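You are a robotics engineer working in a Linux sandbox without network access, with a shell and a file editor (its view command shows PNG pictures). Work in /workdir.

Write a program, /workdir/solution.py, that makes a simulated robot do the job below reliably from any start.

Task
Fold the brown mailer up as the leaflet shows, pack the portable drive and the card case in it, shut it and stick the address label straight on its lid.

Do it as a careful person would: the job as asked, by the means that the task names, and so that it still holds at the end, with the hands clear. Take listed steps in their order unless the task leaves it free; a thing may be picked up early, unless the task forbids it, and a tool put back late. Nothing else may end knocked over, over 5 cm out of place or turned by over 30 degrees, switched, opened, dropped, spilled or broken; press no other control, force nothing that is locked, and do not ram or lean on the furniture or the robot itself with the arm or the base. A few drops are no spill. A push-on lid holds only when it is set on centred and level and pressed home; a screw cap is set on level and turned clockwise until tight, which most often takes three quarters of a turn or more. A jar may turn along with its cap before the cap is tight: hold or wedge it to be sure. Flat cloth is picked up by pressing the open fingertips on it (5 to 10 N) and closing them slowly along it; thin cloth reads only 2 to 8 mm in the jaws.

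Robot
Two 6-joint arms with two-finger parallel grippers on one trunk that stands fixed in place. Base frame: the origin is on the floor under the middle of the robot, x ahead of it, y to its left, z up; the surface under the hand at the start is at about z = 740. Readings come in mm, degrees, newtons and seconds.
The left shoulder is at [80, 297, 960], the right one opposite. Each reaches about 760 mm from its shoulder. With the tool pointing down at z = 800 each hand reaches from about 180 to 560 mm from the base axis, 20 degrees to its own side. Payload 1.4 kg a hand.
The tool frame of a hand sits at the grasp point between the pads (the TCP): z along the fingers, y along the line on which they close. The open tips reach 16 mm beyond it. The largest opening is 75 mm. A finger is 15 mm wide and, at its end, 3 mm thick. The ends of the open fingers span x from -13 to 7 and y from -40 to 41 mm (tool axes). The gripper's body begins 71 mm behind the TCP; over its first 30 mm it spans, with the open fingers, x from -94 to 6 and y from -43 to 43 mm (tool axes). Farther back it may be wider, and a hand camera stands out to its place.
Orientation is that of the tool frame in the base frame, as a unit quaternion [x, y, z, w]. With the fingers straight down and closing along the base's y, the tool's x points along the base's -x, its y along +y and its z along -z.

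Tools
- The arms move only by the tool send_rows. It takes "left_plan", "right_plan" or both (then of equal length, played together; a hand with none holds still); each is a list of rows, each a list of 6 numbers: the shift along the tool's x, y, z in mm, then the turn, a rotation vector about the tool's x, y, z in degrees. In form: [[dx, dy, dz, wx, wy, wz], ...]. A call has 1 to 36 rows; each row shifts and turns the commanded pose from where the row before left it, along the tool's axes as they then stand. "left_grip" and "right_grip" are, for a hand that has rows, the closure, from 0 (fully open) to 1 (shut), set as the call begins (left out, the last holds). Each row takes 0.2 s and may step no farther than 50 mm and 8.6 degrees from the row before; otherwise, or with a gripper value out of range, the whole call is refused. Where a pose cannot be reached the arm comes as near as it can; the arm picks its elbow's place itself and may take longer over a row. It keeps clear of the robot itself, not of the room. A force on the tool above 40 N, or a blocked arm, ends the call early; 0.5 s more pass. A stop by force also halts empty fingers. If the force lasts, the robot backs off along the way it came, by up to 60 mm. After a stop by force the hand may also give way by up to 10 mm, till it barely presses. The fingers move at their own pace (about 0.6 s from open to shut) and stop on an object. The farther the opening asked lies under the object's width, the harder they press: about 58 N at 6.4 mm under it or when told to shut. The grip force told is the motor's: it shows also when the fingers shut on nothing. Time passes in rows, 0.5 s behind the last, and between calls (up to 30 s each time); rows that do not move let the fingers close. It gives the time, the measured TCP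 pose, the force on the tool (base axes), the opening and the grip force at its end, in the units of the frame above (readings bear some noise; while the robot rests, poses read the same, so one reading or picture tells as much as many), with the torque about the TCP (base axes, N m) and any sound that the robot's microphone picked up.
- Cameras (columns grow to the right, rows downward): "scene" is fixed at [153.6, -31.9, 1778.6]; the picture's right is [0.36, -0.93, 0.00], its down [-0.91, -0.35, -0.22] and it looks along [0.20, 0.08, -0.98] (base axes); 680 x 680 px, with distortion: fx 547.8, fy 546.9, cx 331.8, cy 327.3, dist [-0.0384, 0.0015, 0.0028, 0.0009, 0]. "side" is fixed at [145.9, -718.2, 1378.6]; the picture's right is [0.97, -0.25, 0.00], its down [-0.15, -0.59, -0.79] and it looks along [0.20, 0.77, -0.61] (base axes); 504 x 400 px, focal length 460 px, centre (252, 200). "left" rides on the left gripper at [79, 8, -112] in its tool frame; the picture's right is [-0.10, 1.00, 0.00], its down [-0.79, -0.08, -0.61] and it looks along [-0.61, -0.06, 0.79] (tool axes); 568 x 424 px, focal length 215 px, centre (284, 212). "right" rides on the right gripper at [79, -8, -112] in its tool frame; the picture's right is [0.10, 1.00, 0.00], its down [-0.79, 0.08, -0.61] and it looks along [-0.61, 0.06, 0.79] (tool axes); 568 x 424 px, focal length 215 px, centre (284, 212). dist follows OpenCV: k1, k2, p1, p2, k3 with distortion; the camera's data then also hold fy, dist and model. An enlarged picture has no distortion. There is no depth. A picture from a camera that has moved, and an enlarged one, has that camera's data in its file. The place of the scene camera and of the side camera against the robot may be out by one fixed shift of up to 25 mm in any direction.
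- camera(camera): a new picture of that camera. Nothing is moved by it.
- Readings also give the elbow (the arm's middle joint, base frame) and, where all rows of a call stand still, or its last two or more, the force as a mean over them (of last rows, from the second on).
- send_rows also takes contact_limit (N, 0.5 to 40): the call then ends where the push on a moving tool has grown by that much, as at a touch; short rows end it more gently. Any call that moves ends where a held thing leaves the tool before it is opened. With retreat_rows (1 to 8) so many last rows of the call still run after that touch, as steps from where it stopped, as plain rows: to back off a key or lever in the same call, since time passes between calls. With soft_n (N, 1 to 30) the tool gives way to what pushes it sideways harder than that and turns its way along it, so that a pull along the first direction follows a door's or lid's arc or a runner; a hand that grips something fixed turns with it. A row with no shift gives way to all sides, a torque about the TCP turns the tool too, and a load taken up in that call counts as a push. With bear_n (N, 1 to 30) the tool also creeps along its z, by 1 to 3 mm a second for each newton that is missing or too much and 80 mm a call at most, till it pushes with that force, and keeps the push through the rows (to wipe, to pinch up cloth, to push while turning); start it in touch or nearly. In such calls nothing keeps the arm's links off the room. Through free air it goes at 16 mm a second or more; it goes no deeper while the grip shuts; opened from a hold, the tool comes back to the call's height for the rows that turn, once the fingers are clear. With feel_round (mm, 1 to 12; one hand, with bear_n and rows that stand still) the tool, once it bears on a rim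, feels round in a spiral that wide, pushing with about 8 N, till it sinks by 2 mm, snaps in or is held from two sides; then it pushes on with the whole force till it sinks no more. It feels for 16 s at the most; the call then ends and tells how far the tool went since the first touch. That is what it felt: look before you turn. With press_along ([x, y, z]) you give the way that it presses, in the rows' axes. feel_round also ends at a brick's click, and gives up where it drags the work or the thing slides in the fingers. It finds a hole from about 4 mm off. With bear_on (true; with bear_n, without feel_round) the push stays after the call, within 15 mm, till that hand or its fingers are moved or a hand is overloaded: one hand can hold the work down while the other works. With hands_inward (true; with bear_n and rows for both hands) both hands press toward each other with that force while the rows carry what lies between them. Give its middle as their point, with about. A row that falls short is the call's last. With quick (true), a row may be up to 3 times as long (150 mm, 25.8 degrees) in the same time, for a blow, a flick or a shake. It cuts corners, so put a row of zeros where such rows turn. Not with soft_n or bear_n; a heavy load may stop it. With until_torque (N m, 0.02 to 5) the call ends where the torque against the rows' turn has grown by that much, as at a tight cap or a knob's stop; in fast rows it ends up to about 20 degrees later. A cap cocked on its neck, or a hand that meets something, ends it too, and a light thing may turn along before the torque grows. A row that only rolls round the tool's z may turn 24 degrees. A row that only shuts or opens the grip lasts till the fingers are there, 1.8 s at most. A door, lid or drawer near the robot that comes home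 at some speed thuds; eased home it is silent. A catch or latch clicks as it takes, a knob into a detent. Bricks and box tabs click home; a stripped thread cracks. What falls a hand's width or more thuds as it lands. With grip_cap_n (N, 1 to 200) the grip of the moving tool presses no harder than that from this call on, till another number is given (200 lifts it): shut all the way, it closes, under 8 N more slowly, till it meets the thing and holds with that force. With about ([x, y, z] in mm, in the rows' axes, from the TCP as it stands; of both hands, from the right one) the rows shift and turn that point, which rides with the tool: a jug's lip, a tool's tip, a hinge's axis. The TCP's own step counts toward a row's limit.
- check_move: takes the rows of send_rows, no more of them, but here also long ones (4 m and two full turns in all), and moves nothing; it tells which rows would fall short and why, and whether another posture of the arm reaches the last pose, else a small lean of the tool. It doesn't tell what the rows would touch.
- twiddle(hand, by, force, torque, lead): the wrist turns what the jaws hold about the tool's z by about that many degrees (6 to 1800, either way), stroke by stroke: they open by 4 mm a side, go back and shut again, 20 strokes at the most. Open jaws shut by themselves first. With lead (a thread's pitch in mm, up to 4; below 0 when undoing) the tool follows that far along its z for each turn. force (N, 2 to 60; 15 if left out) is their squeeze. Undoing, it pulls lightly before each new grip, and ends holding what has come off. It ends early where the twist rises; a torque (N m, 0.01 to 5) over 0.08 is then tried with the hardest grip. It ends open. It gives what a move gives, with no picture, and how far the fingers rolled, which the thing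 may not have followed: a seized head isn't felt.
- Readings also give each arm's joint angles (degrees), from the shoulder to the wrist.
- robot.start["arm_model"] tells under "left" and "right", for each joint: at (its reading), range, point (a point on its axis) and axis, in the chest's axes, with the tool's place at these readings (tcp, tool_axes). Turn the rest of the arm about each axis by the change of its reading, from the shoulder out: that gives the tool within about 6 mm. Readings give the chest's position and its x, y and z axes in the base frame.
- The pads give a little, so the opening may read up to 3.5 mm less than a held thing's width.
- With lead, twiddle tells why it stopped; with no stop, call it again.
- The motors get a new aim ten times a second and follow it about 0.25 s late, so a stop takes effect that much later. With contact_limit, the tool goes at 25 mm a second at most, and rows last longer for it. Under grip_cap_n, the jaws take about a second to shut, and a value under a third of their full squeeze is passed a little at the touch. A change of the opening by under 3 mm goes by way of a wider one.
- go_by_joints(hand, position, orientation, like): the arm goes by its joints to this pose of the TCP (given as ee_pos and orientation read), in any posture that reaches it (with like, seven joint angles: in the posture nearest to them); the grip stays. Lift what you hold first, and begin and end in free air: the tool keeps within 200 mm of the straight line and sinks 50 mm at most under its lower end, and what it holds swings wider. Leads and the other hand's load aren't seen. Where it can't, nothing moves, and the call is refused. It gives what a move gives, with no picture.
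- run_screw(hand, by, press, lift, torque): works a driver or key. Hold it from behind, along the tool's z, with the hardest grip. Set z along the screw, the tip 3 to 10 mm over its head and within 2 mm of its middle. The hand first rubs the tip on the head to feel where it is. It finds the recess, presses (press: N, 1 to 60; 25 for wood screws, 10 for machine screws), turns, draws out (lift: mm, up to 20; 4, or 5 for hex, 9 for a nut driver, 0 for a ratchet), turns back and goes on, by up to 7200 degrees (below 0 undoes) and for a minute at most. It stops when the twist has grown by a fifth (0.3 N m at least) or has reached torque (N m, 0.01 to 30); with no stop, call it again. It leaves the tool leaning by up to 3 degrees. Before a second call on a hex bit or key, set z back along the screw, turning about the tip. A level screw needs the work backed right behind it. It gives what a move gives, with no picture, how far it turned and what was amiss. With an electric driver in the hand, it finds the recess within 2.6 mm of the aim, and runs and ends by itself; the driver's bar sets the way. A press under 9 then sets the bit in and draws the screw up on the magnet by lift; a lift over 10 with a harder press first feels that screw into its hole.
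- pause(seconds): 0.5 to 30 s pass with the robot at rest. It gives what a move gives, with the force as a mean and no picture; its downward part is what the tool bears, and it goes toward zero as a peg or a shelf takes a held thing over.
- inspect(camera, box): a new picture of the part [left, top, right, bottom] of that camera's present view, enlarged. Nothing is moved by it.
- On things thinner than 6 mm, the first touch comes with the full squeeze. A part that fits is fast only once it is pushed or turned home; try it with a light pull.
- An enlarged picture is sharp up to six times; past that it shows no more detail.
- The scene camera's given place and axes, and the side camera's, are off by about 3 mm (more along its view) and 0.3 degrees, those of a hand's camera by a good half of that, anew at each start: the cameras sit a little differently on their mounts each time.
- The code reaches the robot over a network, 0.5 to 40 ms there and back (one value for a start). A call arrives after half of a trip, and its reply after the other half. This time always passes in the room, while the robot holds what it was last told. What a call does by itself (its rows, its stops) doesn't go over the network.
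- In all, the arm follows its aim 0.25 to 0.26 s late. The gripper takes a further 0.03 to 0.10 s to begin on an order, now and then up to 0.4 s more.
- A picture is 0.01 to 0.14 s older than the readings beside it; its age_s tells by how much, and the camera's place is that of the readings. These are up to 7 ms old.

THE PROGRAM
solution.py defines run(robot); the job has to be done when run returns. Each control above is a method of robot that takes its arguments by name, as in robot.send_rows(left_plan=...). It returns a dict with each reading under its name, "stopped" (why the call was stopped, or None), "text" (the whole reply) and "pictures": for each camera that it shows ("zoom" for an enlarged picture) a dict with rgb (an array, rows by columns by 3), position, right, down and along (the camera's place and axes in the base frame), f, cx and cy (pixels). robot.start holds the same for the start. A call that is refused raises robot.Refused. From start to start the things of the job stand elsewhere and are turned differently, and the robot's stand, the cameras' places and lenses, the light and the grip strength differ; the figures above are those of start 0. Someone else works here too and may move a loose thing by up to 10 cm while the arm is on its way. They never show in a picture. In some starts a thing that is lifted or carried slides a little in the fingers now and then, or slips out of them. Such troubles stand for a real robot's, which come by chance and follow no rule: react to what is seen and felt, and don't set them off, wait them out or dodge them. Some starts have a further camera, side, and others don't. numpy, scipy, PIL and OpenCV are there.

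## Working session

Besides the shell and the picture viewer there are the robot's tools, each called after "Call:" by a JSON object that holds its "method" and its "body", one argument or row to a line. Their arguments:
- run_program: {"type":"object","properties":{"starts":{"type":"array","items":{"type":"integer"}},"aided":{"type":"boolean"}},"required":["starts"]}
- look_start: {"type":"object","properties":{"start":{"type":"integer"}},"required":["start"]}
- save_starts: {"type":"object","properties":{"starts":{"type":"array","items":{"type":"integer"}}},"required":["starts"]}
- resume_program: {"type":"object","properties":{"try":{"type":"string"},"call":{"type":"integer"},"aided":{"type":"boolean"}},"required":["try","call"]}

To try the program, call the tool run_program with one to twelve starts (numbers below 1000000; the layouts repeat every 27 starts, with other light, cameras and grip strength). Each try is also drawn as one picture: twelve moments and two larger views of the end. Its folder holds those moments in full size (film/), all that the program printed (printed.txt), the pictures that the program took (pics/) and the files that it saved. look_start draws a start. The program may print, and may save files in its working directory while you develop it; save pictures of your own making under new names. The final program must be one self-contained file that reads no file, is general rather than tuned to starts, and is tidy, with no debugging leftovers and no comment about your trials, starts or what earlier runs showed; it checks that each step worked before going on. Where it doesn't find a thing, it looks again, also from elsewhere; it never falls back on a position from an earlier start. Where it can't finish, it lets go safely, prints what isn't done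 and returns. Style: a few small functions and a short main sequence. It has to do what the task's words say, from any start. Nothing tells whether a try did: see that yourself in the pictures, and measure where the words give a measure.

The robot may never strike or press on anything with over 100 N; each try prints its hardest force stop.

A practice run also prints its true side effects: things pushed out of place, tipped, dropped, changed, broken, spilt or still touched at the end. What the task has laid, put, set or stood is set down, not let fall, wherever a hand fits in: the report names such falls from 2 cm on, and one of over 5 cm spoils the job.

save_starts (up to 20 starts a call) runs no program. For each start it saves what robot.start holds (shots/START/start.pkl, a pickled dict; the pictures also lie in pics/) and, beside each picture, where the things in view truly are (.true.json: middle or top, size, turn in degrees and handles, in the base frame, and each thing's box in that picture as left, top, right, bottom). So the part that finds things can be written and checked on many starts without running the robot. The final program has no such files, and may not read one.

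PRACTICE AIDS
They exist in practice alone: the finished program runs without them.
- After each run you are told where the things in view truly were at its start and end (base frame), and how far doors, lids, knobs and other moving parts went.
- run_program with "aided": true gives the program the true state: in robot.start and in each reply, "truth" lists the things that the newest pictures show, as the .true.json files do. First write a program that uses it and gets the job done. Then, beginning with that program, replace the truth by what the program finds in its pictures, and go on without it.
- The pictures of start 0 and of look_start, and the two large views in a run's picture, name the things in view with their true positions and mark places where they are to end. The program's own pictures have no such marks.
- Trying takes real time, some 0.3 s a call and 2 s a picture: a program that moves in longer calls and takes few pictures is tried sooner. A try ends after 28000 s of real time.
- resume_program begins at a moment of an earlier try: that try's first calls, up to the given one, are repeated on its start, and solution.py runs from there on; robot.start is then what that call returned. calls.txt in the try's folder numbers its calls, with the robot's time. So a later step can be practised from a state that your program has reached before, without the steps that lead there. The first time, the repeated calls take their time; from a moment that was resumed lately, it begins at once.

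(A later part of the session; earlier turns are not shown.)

View /workdir/m.png

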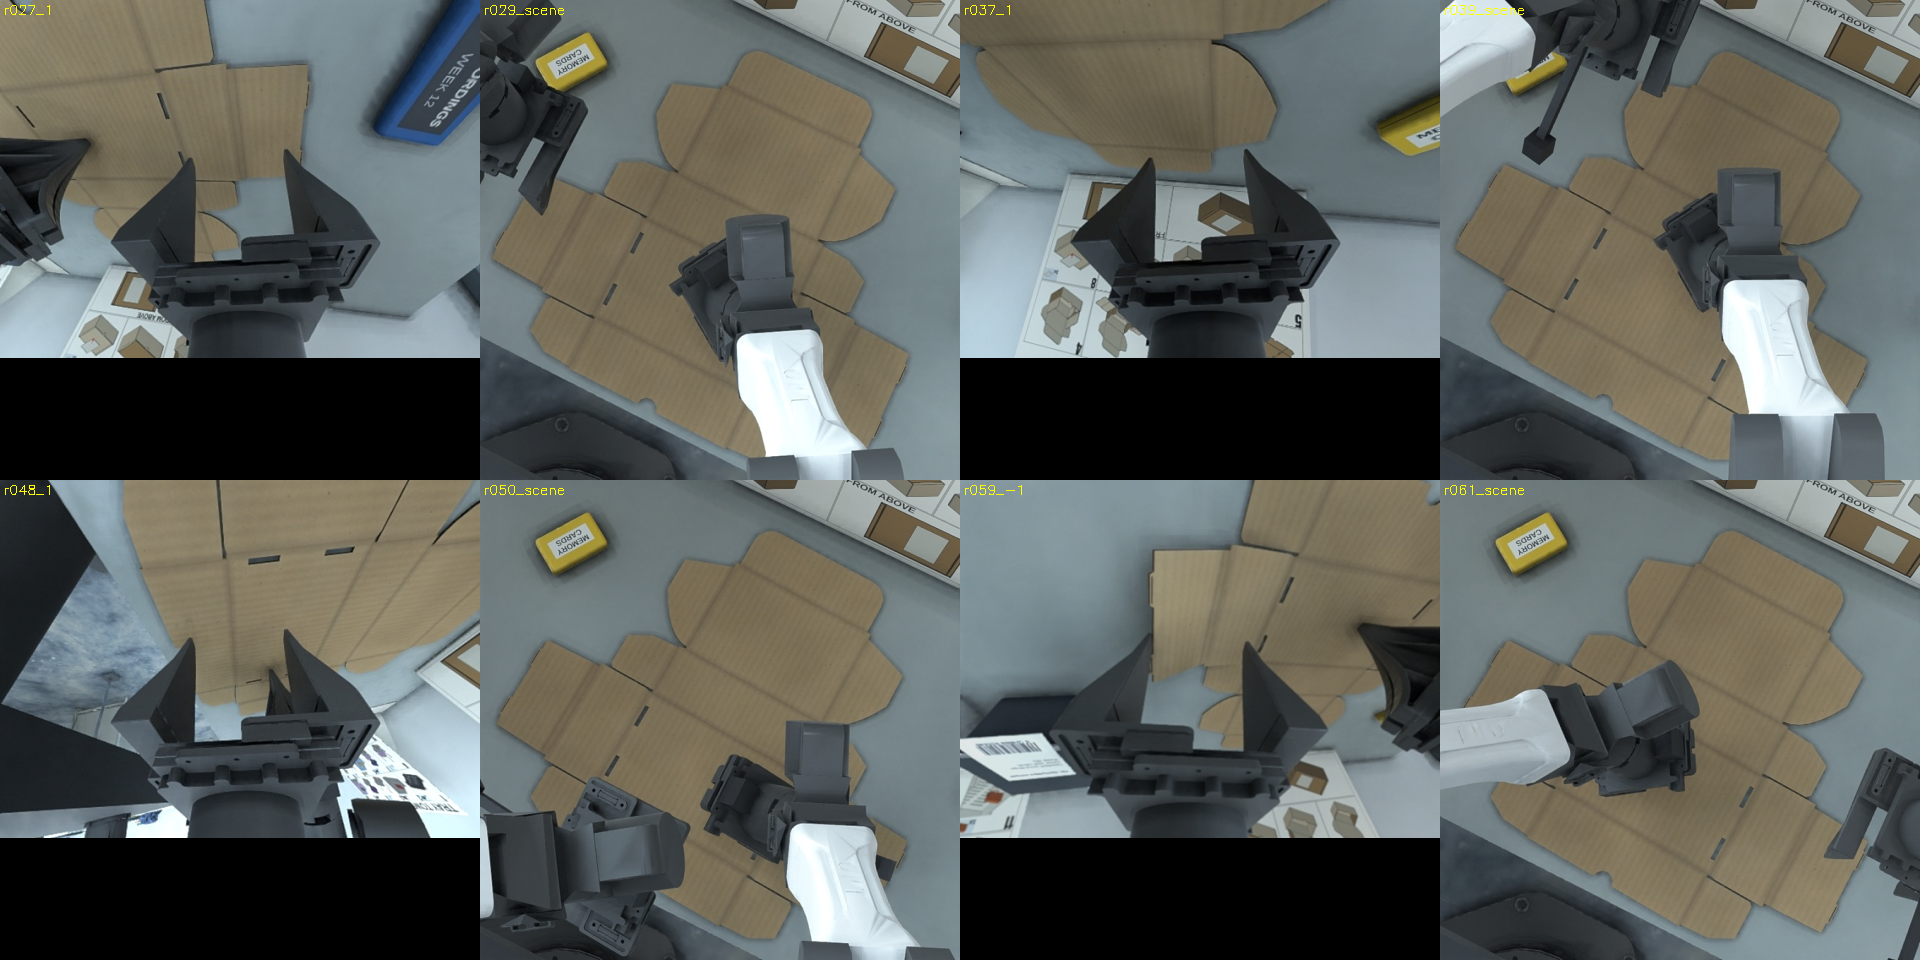

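```bash
cd /workdir; ls; ls dev; wc -l dev/*.py
```

```text
build.py
cal.pkl
dev
geo.py
m.png
m2.png
mont.py
pics
rect.py
runs
shots
show.py
solution.py
start0
t.py
tab.py
v.py
a_geom.py
b_see.py
c_arm.py
d_rig.py
design.py
e1.py
e2.py
e3.py
e3b.py
e4.py
e5.py
e6.py
lib0.py
mock.py
util.py
x1.py
z_dev.py
  167 dev/a_geom.py
  109 dev/b_see.py
   95 dev/c_arm.py
  137 dev/d_rig.py
   76 dev/design.py
   11 dev/e1.py
   22 dev/e2.py
   34 dev/e3.py
   15 dev/e3b.py
   23 dev/e4.py
   21 dev/e5.py
   23 dev/e6.py
   70 dev/lib0.py
   41 dev/mock.py
   34 dev/util.py
   21 dev/x1.py
   80 dev/z_dev.py
  979 total
```

```bash
cd /workdir; cat dev/a_geom.py dev/b_see.py dev/c_arm.py
```

```text
"""Folds a roll-end mailer, packs it, shuts it and labels it. Units: mm, degrees, newtons."""
from itertools import accumulate, product

import cv2
import numpy as np
from scipy.linalg import block_diag
from scipy.spatial.transform import Rotation

# ---------------------------------------------------------------- frames

X, Y, Z = np.eye(3)
TABLE = 740.0
SIDE = {"left": 1, "right": -1}
HAND = {1: "left", -1: "right"}
DOWN = np.diag([-1.0, 1.0, -1.0])


def vec(*values):
    return np.array(values, float)


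def unit(v):
    return v / np.maximum(np.linalg.norm(v, axis=-1, keepdims=True), 1e-9)


def sind(a):
    return np.sin(np.radians(a))


def cosd(a):
    return np.cos(np.radians(a))


def wrap(a, period=360.0):
    return (a + period / 2) % period - period / 2


def turn(vector):
    """Rotation matrix of a rotation vector."""
    return cv2.Rodrigues(np.radians(np.asarray(vector, float)))[0]


def turn_of(R):
    return np.degrees(Rotation.from_matrix(R[:3, :3]).as_rotvec())


def pose(p=(0, 0, 0), R=np.eye(3)):
    T = np.eye(4)
    T[:3, :3], T[:3, 3] = R, p
    return T


def inv(T):
    return pose(-T[:3, :3].T @ T[:3, 3], T[:3, :3].T)


def apply(T, points):
    return np.asarray(points, float) @ T[:3, :3].T + T[:3, 3]


def about(point, vector):
    R = turn(vector)
    return pose(point - R @ point, R)


def on_table(x, y, heading):
    return pose((x, y, TABLE), turn(Z * heading))


def heading_of(T):
    return np.degrees(np.arctan2(T[1, 0], T[0, 0]))


# ---------------------------------------------------------------- the mailer's pattern
# Mailer frame: origin under the middle of the floor, x toward the lid, y to the left, z up.

HALF = 1.25
DEPTH, WIDTH, HEIGHT = 61.5, 98.3, 63.0
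EAR, WING, LID = 95.0, 87.2, 120.0


def mirrored(half):
    return half + [(x, -y) for x, y in half[::-1]]


def pattern():
    """Each panel's parent, a point on its crease, the crease's axis and its outline when flat."""
    panels = {
        "floor": (None, (0, 0), X, mirrored([(-DEPTH, WIDTH), (DEPTH, WIDTH)])),
        "front": ("floor", (-DEPTH, 0), Y,
                  mirrored([(-113, 0.1), (-116, 7.5), (-123.7, 10.5), (-123.7, EAR), (-DEPTH, EAR)])),
        "back": ("floor", (DEPTH, 0), -Y, mirrored([(DEPTH, EAR), (124.6, EAR)])),
        "lid": ("back", (124.6, 0), -Y, mirrored([(124.6, WING), (244.6, WING)])),
        "flap": ("lid", (244.6, 0), -Y,
                 mirrored([(244.6, 83), (279, 83), (287.5, 81.3), (294.6, 76.6), (299.3, 69.4), (301, 61)])),
    }
    ear = [(64.5, EAR), (64.5, 147.5), (68.3, 151.5), (106, 151.5), (119.5, 126), (121.7, EAR)]
    wing = [(127.5, WING), (128.6, 95), (133, 104.5), (140, 114), (150, 123), (162, 131.5), (178, 141.2),
            (218.6, 141.2), (238, WING)]

    def strip(*half):
        return list(half) + [(-x, y) for x, y in half[::-1]]

    sided = {
        "front ear": ("front", EAR, [(-x, y) for x, y in ear]),
        "back ear": ("back", EAR, ear),
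        "wing": ("lid", WING, wing),
        "outer": ("floor", WIDTH, strip((61, WIDTH), (62.7, 104), (62.7, 161.3))),
        "top": ("outer", 161.3, strip((58.5, 161.3), (58.3, 168))),
        "inner": ("top", 168, strip((58.3, 168), (55.3, 228.3), (44, 228.3), (42, 231.5), (22, 231.5), (20, 228.3))),
    }
    for s in (1, -1):
        for name, (parent, crease, outline) in sided.items():
            panels[name, s] = (parent if parent in panels else (parent, s), (0, s * crease), s * X,
                               [(x, s * y) for x, y in outline])
    return {name: (parent, vec(*crease, HALF), axis, np.array([(x, y, HALF) for x, y in outline]))
            for name, (parent, crease, axis, outline) in panels.items()}


PANELS = pattern()


def folded(angles):
    """Pose of each panel in the mailer frame for these crease angles."""
    poses = {None: np.eye(4)}
    for name, (parent, crease, axis, _) in PANELS.items():
        poses[name] = poses[parent] @ about(crease, axis * angles.get(name, 0.0))
    return poses


def inside(outline, points):
    a, b = outline[:, None, :2], np.roll(outline, 1, 0)[:, None, :2]
    x, y = points[:, 0], points[:, 1]
    spans = (a[..., 1] > y) != (b[..., 1] > y)
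    cut = a[..., 0] + (y - a[..., 1]) * (b[..., 0] - a[..., 0]) / (b[..., 1] - a[..., 1] + 1e-12)
    return (spans & (x < cut)).sum(0) % 2 == 1


def rim_samples(outline, spacing=5.0):
    """Points along an outline, and the outward direction at each."""
    ahead = np.roll(outline, -1, 0)
    sense = np.sign(np.cross(outline, ahead)[:, 2].sum())
    points, outward = [], []
    for a, b in zip(outline, ahead):
        n = int(np.linalg.norm(b - a) / spacing)
        points += [a + (b - a) * (i + 0.5) / n for i in range(n)]
        outward += [sense * np.cross(unit(b - a), Z)] * n
    return np.array(points), np.array(outward)


RIMS = {name: rim_samples(panel[3]) for name, panel in PANELS.items()}


def covered(poses, eye, points, before=np.inf, skip=None):
    """Which rays from the eye through the points meet a panel (with before: that far ahead of the point)."""
    hit = np.zeros(len(points), bool)
    reach = np.linalg.norm(points - eye, axis=1)
    for name, panel in PANELS.items():
        if name != skip:
            T = inv(poses[name])
            e, p = apply(T, eye), apply(T, points)
            t = (HALF - e[2]) / (p[:, 2] - e[2] + 1e-9)
            near = (t > 0) & (((1 - t) * reach > before) | np.isinf(before))
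            hit |= near & inside(panel[3], e + t[:, None] * (p - e))
    return hit


# ---------------------------------------------------------------- pictures

class View:
    """A picture with its camera; self.T places the camera in the base frame."""

    def __init__(self, picture):
        self.rgb = picture["rgb"]
        axes = np.stack([picture["right"], picture["down"], picture["along"]], 1)
        self.T = pose(picture["position"], Rotation.from_matrix(axes).as_matrix())
        self.f = vec(picture["f"], picture.get("fy", picture["f"]))
        self.centre = vec(picture["cx"], picture["cy"]) - 0.5
        self.dist = picture.get("dist", np.zeros(5))
        self.log = np.log(cv2.GaussianBlur(self.rgb.astype(np.float32), (0, 0), 0.7) + 6)
        self.warmth = self.log[..., 0] - self.log[..., 2]
        self.clear = np.ones(self.rgb.shape[:2], np.float32)

    def pixels(self, seen):
        """Pixels of points given in the camera's own frame."""
        x, y = (seen[..., i] / np.maximum(seen[..., 2], 1.0) for i in (0, 1))
        k1, k2, p1, p2, k3 = self.dist
        r = np.minimum(x * x + y * y, 2.0)
        gain = 1 + k1 * r + k2 * r ** 2 + k3 * r ** 3
        bent = [x * gain + 2 * p1 * x * y + p2 * (r + 2 * x * x), y * gain + p1 * (r + 2 * y * y) + 2 * p2 * x * y]
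        return np.stack(bent, -1) * self.f + self.centre

    def project(self, points):
        return self.pixels(apply(inv(self.T), points))

    def hide(self, parts, margin):
        """Marks the pixels that these convex parts cover as not to be trusted."""
        for part in parts:
            seen = apply(inv(self.T), part)
            if (seen[:, 2] > 20).sum() > 2:
                hull = cv2.convexHull(np.clip(self.pixels(seen[seen[:, 2] > 20]), -5e3, 5e3).astype(np.int32))
                cv2.fillConvexPoly(self.clear, hull, 0)
                cv2.polylines(self.clear, [hull], True, 0, 2 * margin)

    def sample(self, image, pixels):
        grid = np.clip(pixels, -1e4, 1e4).astype(np.float32)
        return cv2.remap(image, grid[..., 0], grid[..., 1], cv2.INTER_LINEAR, borderValue=0)


def outline_points(angles, eye):
    """The points of the mailer's outline as seen from the eye: (panel, points when flat, outward directions)."""
    poses, parts = folded(angles), []
    for name, (points, outward) in RIMS.items():
        T = poses[name]
        rays = unit(points - apply(inv(T), eye))
        across = unit(np.cross(rays, np.cross(Z, outward)))
        across *= np.sign(np.sum(across * outward, 1))[:, None]
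        edge = points + HALF * np.sign(across[:, 2:]) * Z
        free = ~covered(poses, eye, apply(T, edge + 4 * across))
        free &= covered(poses, eye, apply(T, edge - 4 * across))
        if free.any():
            parts.append((name, edge[free], across[free]))
    return parts


def place_parts(parts, angles, offset=0.0):
    poses = folded(angles)
    return np.vstack([apply(poses[name], edge + offset * across) for name, edge, across in parts])


def find_edges(view, at, normal, span):
    """Along each normal: how far off the step from card to no card lies, and whether there is one."""
    steps = np.arange(-span - 2, span + 2.01, 0.5)
    line = at[:, None] + steps[:, None] * normal[:, None]
    profile = view.sample(view.warmth, line)
    drop = profile[:, :-8] - profile[:, 8:]
    drop[(drop > 1.3)] = 0
    best = np.argmax(drop * (1 - 0.3 * np.abs(steps[4:-4]) / span), 1)
    rows = np.arange(len(at))[:, None]
    window = profile[rows, best[:, None] + np.arange(9)]
    slope = np.maximum(window[:, :-1] - window[:, 1:], 0) ** 2 + 1e-12
    shift = steps[best] + 0.25 + 0.5 * (slope @ np.arange(8)) / slope.sum(1)
    visible = view.sample(view.clear, line).min(1) > 0.99
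    return shift, visible & (drop[rows[:, 0], best] > 0.2), visible


def fit_outline(views, model, prior, spans, start):
    """Fits model(x) -> (the mailer's pose in each camera, crease angles) to the outline; x has mean 0 and this prior.

    Returns x, its covariance and the share of the outline in view that was found where the model has it."""
    x, firmness = np.array(start, float), np.linalg.inv(prior)
    for span in spans:
        places, angles = model(x)
        matches, in_view = [], 0
        for view, T in zip(views, places):
            parts = outline_points(angles, inv(T)[:3, 3])
            at = view.pixels(apply(T, place_parts(parts, angles)))
            normal = unit(view.pixels(apply(T, place_parts(parts, angles, 1.0))) - at)
            shift, good, visible = find_edges(view, at, normal, span)
            matches.append((view, parts, good, normal, np.sum(at * normal, 1) + shift))
            in_view += visible.sum()

        def misses(y):
            places, angles = model(y)
            return np.concatenate([(np.sum(v.pixels(apply(T, place_parts(parts, angles))) * normal, 1) - aim)[good]
                                   for (v, parts, good, normal, aim), T in zip(matches, places)])

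        miss = misses(x)
        J = np.stack([(misses(x + 0.1 * d) - miss) / 0.1 for d in np.eye(len(x))], 1)
        step = np.zeros(len(x))
        for scale in (span / 2, span / 3, span / 4, span / 4):
            weight = 0.5 / (1 + ((miss + J @ step) / scale) ** 2) ** 2
            information = J.T @ (weight[:, None] * J) + firmness
            step = -np.linalg.solve(information, J.T @ (weight * miss) + firmness @ x)
        x = x + step
    return x, np.linalg.inv(information), np.sum(np.abs(miss + J @ step) < 1.2) / max(in_view, 20)


# ---------------------------------------------------------------- the arms

WRIST = vec(44.1, 0, 166.3)
TIP = vec(0, 0, 16)
LIMITS = np.array([(-140, 140), (-88, 118), (16, 175), (-88, 88), (-88, 88), (-118, 118)], float)


def hand(x, y, z, heading=0.0, lean_x=0.0, lean_y=0.0):
    """A tool pose by its fingertips' place, the heading of the fingers' broad side and the hand's lean."""
    R = turn((-lean_y, lean_x, 0)) @ turn(Z * heading) @ DOWN
    return pose(vec(x, y, z) - R @ TIP, R)


def hand_values(T):
    up = -T[:3, 2]
    lean = unit(up[:2]) * np.degrees(np.arccos(np.clip(up[2], -1, 1)))
    return vec(*apply(T, TIP), heading_of(turn((lean[1], -lean[0], 0)) @ T[:3, :3] @ DOWN), *lean)


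def joints_for(s, T):
    """Joint angles (azimuth, shoulder, elbow, pitch, yaw, roll) that put hand s at the poses T."""
    wrist = T[:, :3, 3] - T[:, :3, :3] @ WRIST - vec(60, 300 * s, 960)
    azimuth = np.degrees(np.arctan2(wrist[:, 1], wrist[:, 0]))
    M = Rotation.from_euler("z", -azimuth[:, None], degrees=True).as_matrix() @ T[:, :3, :3]
    pitch = np.degrees(np.arctan2(M[:, 0, 2], M[:, 2, 2])) % 360
    yaw = -np.degrees(np.arcsin(np.clip(M[:, 1, 2], -1, 1)))
    roll = np.degrees(np.arctan2(M[:, 1, 0], M[:, 1, 1]))
    out, up = np.hypot(wrist[:, 0], wrist[:, 1]) - 20 - 74 * sind(pitch), wrist[:, 2] - 74 * cosd(pitch)
    reach = np.hypot(out, up)
    bend = np.degrees(np.arccos(np.clip((reach ** 2 - 264 ** 2 - 252.25 ** 2) / (2 * 264 * 252.25), -1, 1)))
    shoulder = np.degrees(np.arctan2(out, up) - np.arctan2(252.25 * sind(bend), 264 + 252.25 * cosd(bend)))
    elbow = bend + 13.76 - np.maximum(reach - 516.25, 0)
    return np.stack([azimuth, shoulder, elbow, pitch - shoulder - bend - 13.76, yaw, roll], 1)


def joint_room(s, T):
    """How far the joints stay from their ends at each of the poses T."""
    q = joints_for(s, np.array(T))
    return np.minimum(q - LIMITS[:, 0], LIMITS[:, 1] - q).min(1)


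def joint_frames(s, T):
    q = joints_for(s, T[None])[0]
    steps = [pose((60, 300 * s, 960), turn(Z * q[0])), pose(20 * X, turn(Y * q[1])),
             pose(264 * Z, turn(Y * (q[2] - 13.76))), pose(252.25 * Z, turn(Y * (q[3] + 13.76))),
             pose(74 * Z, turn(X * q[4])), pose(R=turn(Z * q[5]))]
    return list(accumulate(steps, np.matmul))


def twist(axis, point, centre):
    return np.r_[np.radians(np.cross(axis, centre - point)), axis]


# What an arm's readings may miss: joint offsets, sag, shift and tilt of its mount, shift of its camera.
FAULT_MEAN = {s: np.zeros(19) for s in (1, -1)}
FAULT_SIGMA = np.r_[1, 1, 1, 2, 1.2, 1.5, 0.3, 0.3, 1, 0.5, 0.5, 7, 3, 3, 0.6, 0.8, 1.5, 1.5, 1.5]


def fault_effects(s, T, camera=False):
    """How each fault shifts and turns the tool (or its camera) about the TCP."""
    frames, tcp = joint_frames(s, T), T[:3, 3]
    weight = apply(T, (-54, 0, -126))
    joints = [twist(F[:3, axis], F[:3, 3], tcp) for F, axis in zip(frames, (2, 1, 1, 1, 0, 2))]
    sag = [j * (np.cross(F[:3, 3] - weight, Z) @ j[3:]) / 100 for F, j in zip(frames[1:], joints[1:])]
    tilt = [twist(axis, frames[0][:3, 3], tcp) for axis in (X, Y)]
    return np.vstack([joints, sag, np.eye(3, 6), tilt, np.c_[T[:3, :3].T * camera, np.zeros((3, 3))]]).T


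def nudged(T, change, centre):
    return pose(change[:3]) @ about(centre, change[3:]) @ T


def corners(x, y, z):
    return np.array(list(product(x, y, z)), float)


def arm_parts(s, T, opening):
    """Corner points of convex parts that together hold the hand and the arm; the first five are the hand's."""
    sections = [(16, -6, 2.5), (-14, -32, 7), (-35, -50, 15), (-52, -95, 23), (-72, -95, 38)]
    parts = []
    for side in (1, -1):
        rings = [corners((6, x), (side * opening / 2, side * (opening / 2 + t)), [z]) for z, x, t in sections]
        parts += [np.vstack(rings[:3]), np.vstack(rings[2:])]
    parts += [corners((-95, 6), (-50, 50), (-71, -101)), corners((-80, -8), (-36, 36), (-101, -200)),
              corners((-10, 80), (-5 + 5 * s, 5 + 5 * s), (-125, -142)),
              corners((72, 103), (8 * s - 14, 8 * s + 14), (-112, -144))]
    frames = joint_frames(s, T)
    links = [apply(F, corners((-r, r + wide), (-r, r), (-r, length + r)))
             for F, r, wide, length in zip(frames[1:], (45, 38, 34), (0, 0, 40), (264, 252, 74))]
    return [apply(T, part) for part in parts] + links


CHEST = corners((-100, 150), (-400, 400), (860, 897))
```

```bash
cd /workdir; cat dev/d_rig.py dev/z_dev.py dev/x1.py build.py
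```

```text
# ---------------------------------------------------------------- the robot, and what it believes

class Stuck(Exception):
    """A step could not be brought to its end."""


FAULTS = {1: slice(0, 19), -1: slice(19, 38), "scene": slice(38, 44), "mailer": slice(44, 47)}


class Rig:
    """Moves the hands to true poses; keeps one Gaussian belief about the arms' faults, the scene camera's
    and the mailer's place, and refines it with every picture."""

    def __init__(self, robot):
        self.robot, self.reply = robot, robot.start
        self.scene = View(robot.start["pictures"]["scene"])
        self.aim = {s: self.reading(s) for s in HAND}
        self.mean = np.r_[FAULT_MEAN[1], FAULT_MEAN[-1], np.zeros(9)]
        self.cov = np.diag(np.r_[FAULT_SIGMA, FAULT_SIGMA, 12, 12, 12, 0.3, 0.3, 0.3, 30, 30, 10] ** 2)
        self.angles = {name: 0.0 for name in PANELS if name != "floor"}

    @property
    def mailer(self):
        return on_table(*self.mean[FAULTS["mailer"]])

    def reading(self, s):
        quaternion = self.reply[HAND[s] + "_orientation"]
        return pose(self.reply[HAND[s] + "_ee_pos"], Rotation.from_quat(quaternion).as_matrix())

    def opening(self, s):
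        return self.reply[HAND[s] + "_grip_width"]

    def corrected(self, s, T, sign=1):
        return nudged(T, sign * fault_effects(s, T) @ self.mean[FAULTS[s]], T[:3, 3])

    def where(self, s):
        return self.corrected(s, self.reading(s))

    def aimed(self, s):
        return self.corrected(s, self.aim[s])

    def at(self, s, x, y, z, heading=0.0, lean_x=0.0, lean_y=0.0):
        """A pose in the mailer's frame, given as for the left hand and mirrored for the right."""
        return self.mailer @ hand(x, s * y, z, s * heading, lean_x, s * lean_y)

    def row_poses(self, paths, step):
        """Poses, row by row, through each hand's waypoints; the hands pass their waypoints together."""
        last = {s: hand_values(self.aim[s]) for s in paths}
        poses = {s: [] for s in paths}
        for i in range(max(map(len, paths.values()))):
            goal = {s: hand_values(self.corrected(s, path[min(i, len(path) - 1)], -1)) for s, path in paths.items()}
            change = np.array([goal[s] - last[s] for s in paths])
            turning = np.hypot(change[:, 3], np.linalg.norm(change[:, 4:], axis=1)).max()
            n = int(max(np.linalg.norm(change[:, :3], axis=1).max() / step, turning / 6.5)) + 1
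            for s in paths:
                poses[s] += [hand(*values) for values in np.linspace(last[s], goal[s], n + 1)[1:]]
            last = goal
        return poses

    def move(self, paths, step=40, grip=None, wait=0):
        """Takes each hand along its path in rows of this many mm, after setting its grip."""
        poses = self.row_poses(paths, step)
        for s in paths:
            poses[s] += [poses[s][-1]] * wait
            if joint_room(s, poses[s]).min() < 0:
                raise Stuck(f"a pose lies beyond the {HAND[s]} arm's reach")
        for first in range(0, len(poses[s]), 36):
            orders = {}
            for s in paths:
                way = [self.aim[s]] + poses[s][first:first + 36]
                rows = [inv(a) @ b for a, b in zip(way, way[1:])]
                orders[HAND[s] + "_plan"] = [np.r_[row[:3, 3], turn_of(row)].tolist() for row in rows]
                self.aim[s] = way[-1]
                if grip is not None:
                    orders[HAND[s] + "_grip"] = float(grip)
            self.reply = self.robot.send_rows(**orders)
            if self.reply["stopped"] or "out of reach" in self.reply["text"]:
                self.aim.update({s: self.reading(s) for s in paths})
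                raise Stuck(self.reply["stopped"] or "a hand fell short of its aim")

    def grip(self, s, closure):
        self.move({s: [self.aimed(s)]}, grip=closure, wait=4)

    def view(self, camera, centre=None, radius=300):
        """A new picture: of a hand's camera, or of the scene camera enlarged round a point."""
        if camera in HAND:
            view = View(self.robot.camera(camera=HAND[camera])["pictures"][HAND[camera]])
        else:
            centre = apply(self.mailer, (60, 0, 40)) if centre is None else centre
            half = radius * self.scene.f[0] / np.linalg.norm(centre - self.scene.T[:3, 3])
            middle = np.clip(self.scene.project(centre), half, np.array(self.scene.rgb.shape[1::-1]) - half)
            box = np.r_[middle - half, middle + half].round().astype(int).tolist()
            view = View(self.robot.inspect(camera="scene", box=box)["pictures"]["zoom"])
        view.camera, view.read = camera, view.T
        view.centre_of_turn = (self.reading(camera) if camera in HAND else view.T)[:3, 3]
        view.effects = np.zeros((6, len(self.mean)))
        view.effects[:, FAULTS[camera]] = fault_effects(camera, self.reading(camera), True) if camera in HAND else np.eye(6)
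        view.T = nudged(view.read, view.effects @ self.mean, view.centre_of_turn)
        for s in HAND:
            parts = arm_parts(s, self.where(s), self.opening(s))
            view.hide(parts[:6] if s == camera else parts, 5)
        view.hide([CHEST], 5)
        return view

    def look(self, cameras, moved=3.0, bent=(), guesses=({},)):
        """Fits the mailer to new pictures. It may have moved by so much, and the bent creases may be far off
        their last angle or one of the guesses. Returns the share of its outline that was found."""
        views = [self.view(camera) for camera in cameras]
        self.cov[FAULTS["mailer"], FAULTS["mailer"]] += np.diag([moved, moved, moved / 3]) ** 2
        H = np.vstack([view.effects for view in views] + [np.eye(len(self.mean))[FAULTS["mailer"]]])
        play = [vec(0.8, 0.8, 0.8, 0.35, 0.35, 0.25) * (1 if c in HAND else 0.05) for c in cameras]
        spread = H @ self.cov @ H.T + np.diag(np.r_[np.concatenate(play), 0, 0, 0] ** 2)
        prior = block_diag(spread, np.diag([12.0 if name in bent else 1.0 for name in self.angles]) ** 2)
        expected, n = H @ self.mean, len(H)
        fits = []
        for guess in guesses:
            angles = {**self.angles, **guess}

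            def model(x):
                z = expected + x[:n]
                places = [inv(nudged(v.read, z[6 * i:6 * i + 6], v.centre_of_turn)) @ on_table(*z[-3:])
                          for i, v in enumerate(views)]
                return places, {name: angle + change for (name, angle), change in zip(angles.items(), x[n:])}

            x, cov, share = fit_outline(views, model, prior, (20, 12, 7, 4, 2.5, 2), np.zeros(len(prior)))
            fits.append((share, x[:n], cov[:n, :n], model(x)[1]))
        share, x, cov, angles = max(fits, key=lambda fit: fit[0])
        if share > 0.5:
            gain = self.cov @ H.T @ np.linalg.inv(spread)
            self.mean, self.cov = self.mean + gain @ x, self.cov - gain @ (spread - cov) @ gain.T
            self.angles = angles
        for view in views:
            view.T = nudged(view.read, view.effects @ self.mean, view.centre_of_turn)
        self.views = views
        return share


# ================================================================ development harness
import pickle, os, glob, time, traceback
np.set_printoptions(precision=1, suppress=True, linewidth=200)
SHORT={'front wall':'front','back wall':'back','lid':'lid','tuck flap':'flap'}
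for _s,_n in ((1,'left '),(-1,'right ')):
    SHORT.update({_n+'front ear':('front ear',_s),_n+'back ear':('back ear',_s),_n+'lid wing':('wing',_s),_n+'outer wall':('outer',_s),_n+'wall top':('top',_s),_n+'inner wall':('inner',_s)})
def nm(k): return k if isinstance(k,str) else ''.join(w[0] for w in k[0].split())+('L' if k[1]>0 else 'R')
class Counter:
    def __init__(s,robot,n=0): s.r=robot; s.n=n; s.start=robot.start; s.Refused=robot.Refused; s.truth={}; s.fresh={}; s.log=[]
    def __getattr__(s,name):
        f=getattr(s.r,name)
        def call(**kw):
            r=f(**kw); s.n+=1
            for l in r.get('text','').split('\n'):
                if name not in ('camera','inspect') and not l.startswith(('time_s','left_','right_','chest','left joints allow','right joints allow','truth')) and 'mean' not in l and l.strip(): print('  TXT',s.n,l[:250])
            if r.get('pictures'):
                for t in r.get('truth',[]): s.truth[t['name']]=t; s.fresh[t['name']]=t
            return r
        return call
def true_angles(d): return {SHORT[k[13:]]:t['now'] for k,t in d.items() if k[13:] in SHORT and 'now' in t}
def report(rig,tag='',share=None):
    R=rig.robot; ta=true_angles(R.fresh); m=R.fresh.get('brown mailer'); R.fresh={}
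    keys=[k for k in rig.angles if abs(rig.angles[k])>3 or abs(ta.get(k,0))>3]
    print(R.n,tag,'' if share is None else 'q%.2f'%share,'box',rig.mean[44:47],'' if not m else 'true %.0f %.0f %.0f %.0f t%s'%(*m['centre'],wrap(m['yaw']+90,180),m['tilt']),' '.join('%s=%.0f/%s'%(nm(k),rig.angles[k],'%.0f'%ta[k] if k in ta else '?') for k in keys))
    return ta
def overlay(rig,v,scale=1):
    im=v.rgb[...,::-1].astype(np.float32); im=np.clip(im*110/im.mean(),0,255).astype(np.uint8); raw=im.copy()
    poses=folded(rig.angles); T=inv(v.T)@rig.mailer
    for n,p in PANELS.items():
        P=apply(T@poses[n],p[3])
        if P[:,2].min()>10: cv2.polylines(im,[(np.clip(v.pixels(P),-5000,5000)*16).astype(np.int32)],True,(0,255,0),1,cv2.LINE_AA,4)
    cs,_=cv2.findContours((v.clear<.5).astype(np.uint8),cv2.RETR_LIST,cv2.CHAIN_APPROX_SIMPLE); cv2.drawContours(im,cs,-1,(0,0,255),1)
    return raw,im
_look=Rig.look
def dev_look(rig,cameras,*a,tag='look',**kw):
    before=(rig.mean.copy(),rig.cov.copy(),dict(rig.angles))
    share=_look(rig,cameras,*a,**kw); fresh=dict(rig.robot.fresh); ta=report(rig,tag+str(list(cameras)),share)
    for v in rig.views:
        raw,im=overlay(rig,v); cv2.imwrite('o%03d_%s.jpg'%(rig.robot.n,v.camera),im); cv2.imwrite('r%03d_%s.jpg'%(rig.robot.n,v.camera),raw)
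    if globals().get('CHEAT'): rig.angles.update(ta)
    return share
Rig.look=dev_look
def peek(rig,tag='',cams=('side',),radius=260):
    """picture + truth only"""
    R=rig.robot
    for c in cams:
        if c=='side': im=R.camera(camera='side')['pictures']['side']['rgb']
        elif c=='sidez':
            v=View(pickle.load(open('/workdir/shots/%d/start.pkl'%START,'rb'))['pictures']['side']); C=apply(rig.mailer,(30,0,70)); m=v.project(C); h=radius*v.f[0]/np.linalg.norm(C-v.T[:3,3])
            im=R.inspect(camera='side',box=[max(0,int(m[0]-h)),max(0,int(m[1]-h*.8)),min(504,int(m[0]+h)),min(400,int(m[1]+h*.8))])['pictures']['zoom']['rgb']
        else: im=rig.view(c,radius=radius).rgb
        im=im[...,::-1].astype(np.float32); cv2.imwrite('r%03d_%s.jpg'%(R.n,c),np.clip(im*110/im.mean(),0,255).astype(np.uint8))
    ta=report(rig,tag); rig.angles.update(ta)
def say(rig,s,tag=''):
    v=hand_values(inv(rig.mailer)@rig.where(s))*[1,s,1,s,1,s]; a=hand_values(inv(rig.mailer)@rig.aimed(s))*[1,s,1,s,1,s]
    print(rig.robot.n,tag,HAND[s][0],'at',v,'lag',a-v,'F',np.array(rig.reply[HAND[s]+'_wrist_force']),'w',rig.opening(s))
def ck(rig,name):
    d={k:v for k,v in rig.__dict__.items() if k not in ('robot','views')}; d['n']=rig.robot.n; d['truth']=rig.robot.truth; d['scene']={k:v for k,v in rig.scene.__dict__.items() if k not in ('log','warmth','clear')}
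    pickle.dump(d,open('ck_%s.pkl'%name,'wb')); print('CK',name,rig.robot.n)
def load_rig(robot):
    if not RESUME:
        rig=Rig(Counter(robot)); rig.robot.truth={t['name']:t for t in robot.start.get('truth',[])}; return rig
    d=pickle.load(open(RESUME,'rb')); rig=Rig.__new__(Rig); rig.robot=Counter(robot,d.pop('n')); rig.robot.truth=d.pop('truth'); rig.__dict__.update(d); rig.scene=View.__new__(View); rig.scene.__dict__.update(d['scene']); return rig
READY=(-20,230,130,-60,0,10)
def go(rig,s,*vals,**kw): rig.move({s:[rig.at(s,*v) for v in vals]},**kw)
def setup(rig):
    m=rig.robot.truth['brown mailer']; rig.mean[44:47]=m['centre'][0]+3,m['centre'][1]-3,m['yaw']+91
    rig.cov[44:47,44:47]=np.diag([8,8,2.])**2
    rig.move({s:[rig.at(s,*READY)] for s in HAND},grip=1)
    rig.look(['scene'])
    for s in HAND:
        for v in ((-20,120,120,-90,0,25),(70,70,100,0,-25,0),(-10,10,90,-45,0,0),(30,60,90,50,0,10)):
            go(rig,s,v); rig.look([s],moved=0)
        go(rig,s,READY)
    print(rig.mean[:19],rig.mean[19:38],rig.mean[38:44],sep='\n')
def closeup(rig,s,tag,box):
    R=rig.robot; im=R.inspect(camera=HAND[s],box=box)['pictures']['zoom']['rgb'][...,::-1].astype(np.float32)
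    cv2.imwrite('r%03d_%s.jpg'%(R.n,tag),np.clip(im*110/im.mean(),0,255).astype(np.uint8)); rig.angles.update(report(rig,tag))
def hold(rig,s,u,v,a=-60,lx=-10,ly=25):
    go(rig,s,(u,v,50,a,lx,ly),(u,v,10,a,lx,ly),grip=1); go(rig,s,(u,v,-2,a,lx,ly),step=8)
def scoop(rig,s,edge,inward,L,a,lean,finger,lift=40,push=24,deep=-3,tag=''):
    edge=vec(*edge,0); inward=vec(*inward,0)
    def P(d,h): return rig.at(s,*(edge+d*inward+h*Z),a,*lean)@pose((0,-37.5*finger*s,0))
    rig.move({s:[P(-9,90),P(-9,12)]},grip=0); rig.move({s:[P(-9,deep)]},step=6); say(rig,s,'land')
    rig.move({s:[P(push,deep+1)]},step=8); say(rig,s,'push')
    al=np.degrees(np.arcsin(min(lift/L,0.8)))
    rig.move({s:[P(push+L*(1-cosd(al)),lift)]},step=49); say(rig,s,'lift'); peek(rig,tag,[s])
    rig.move({s:[P(-20,lift),P(-20,110)]}); peek(rig,tag+' free',['scene'])
def run(robot):
    rig=load_rig(robot)
    if not FROM: setup(rig); ck(rig,'cal')
    hold(rig,-1,0,20)
    scoop(rig,1,(0,228.3),(0,-1),130,0,(0,12),1,lift=46,tag='left')
    go(rig,-1,(0,20,50,-60,-10,25)); hold(rig,-1,50,20)
    scoop(rig,1,(195,141),(0,-1),90,0,(-25,12),1,lift=44,tag='wing')
    go(rig,1,READY); go(rig,-1,(50,20,50,-60,-10,25)); hold(rig,-1,-10,60,-90,0,30)
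    scoop(rig,1,(-123.7,50),(1,0),62,-90,(-12,15),-1,lift=36,tag='front')
    go(rig,1,READY); go(rig,-1,(-10,60,60,-90,0,30),READY); hold(rig,1,0,20)
    scoop(rig,-1,(0,228.3),(0,-1),130,0,(0,12),1,lift=46,tag='right')
"""build.py exp [try ck]: development build; build.py final: the program alone"""
import sys,glob,pickle,re
core=''.join(open(f).read() for f in sorted(glob.glob('/workdir/dev/[a-h]_*.py')))
if sys.argv[1]=='final': open('/workdir/solution.py','w').write(core)
else:
    res=None; start=10
    if len(sys.argv)>3:
        d=glob.glob('/workdir/runs/%03d_*%s'%(int(sys.argv[2].split(':')[0]),(sys.argv[2].split(':')+[''])[1]))[0]; res=f'{d}/ck_{sys.argv[3]}.pkl'; start=int(re.search(r'start(\d+)',d).group(1))
        print('resume',d.split('/')[-1],pickle.load(open(res[:-4]+'.n','rb')) if False else [l for l in open(d+'/printed.txt') if l.startswith('CK '+sys.argv[3]+' ')])
    elif len(sys.argv)>2: start=int(sys.argv[2])
    open('/workdir/solution.py','w').write(core+f'\nRESUME={res!r}\nSTART={start}\nFROM={(sys.argv[3] if res else None)!r}\n'+open('/workdir/dev/z_dev.py').read()+open(f'/workdir/dev/{sys.argv[1]}.py').read())
```

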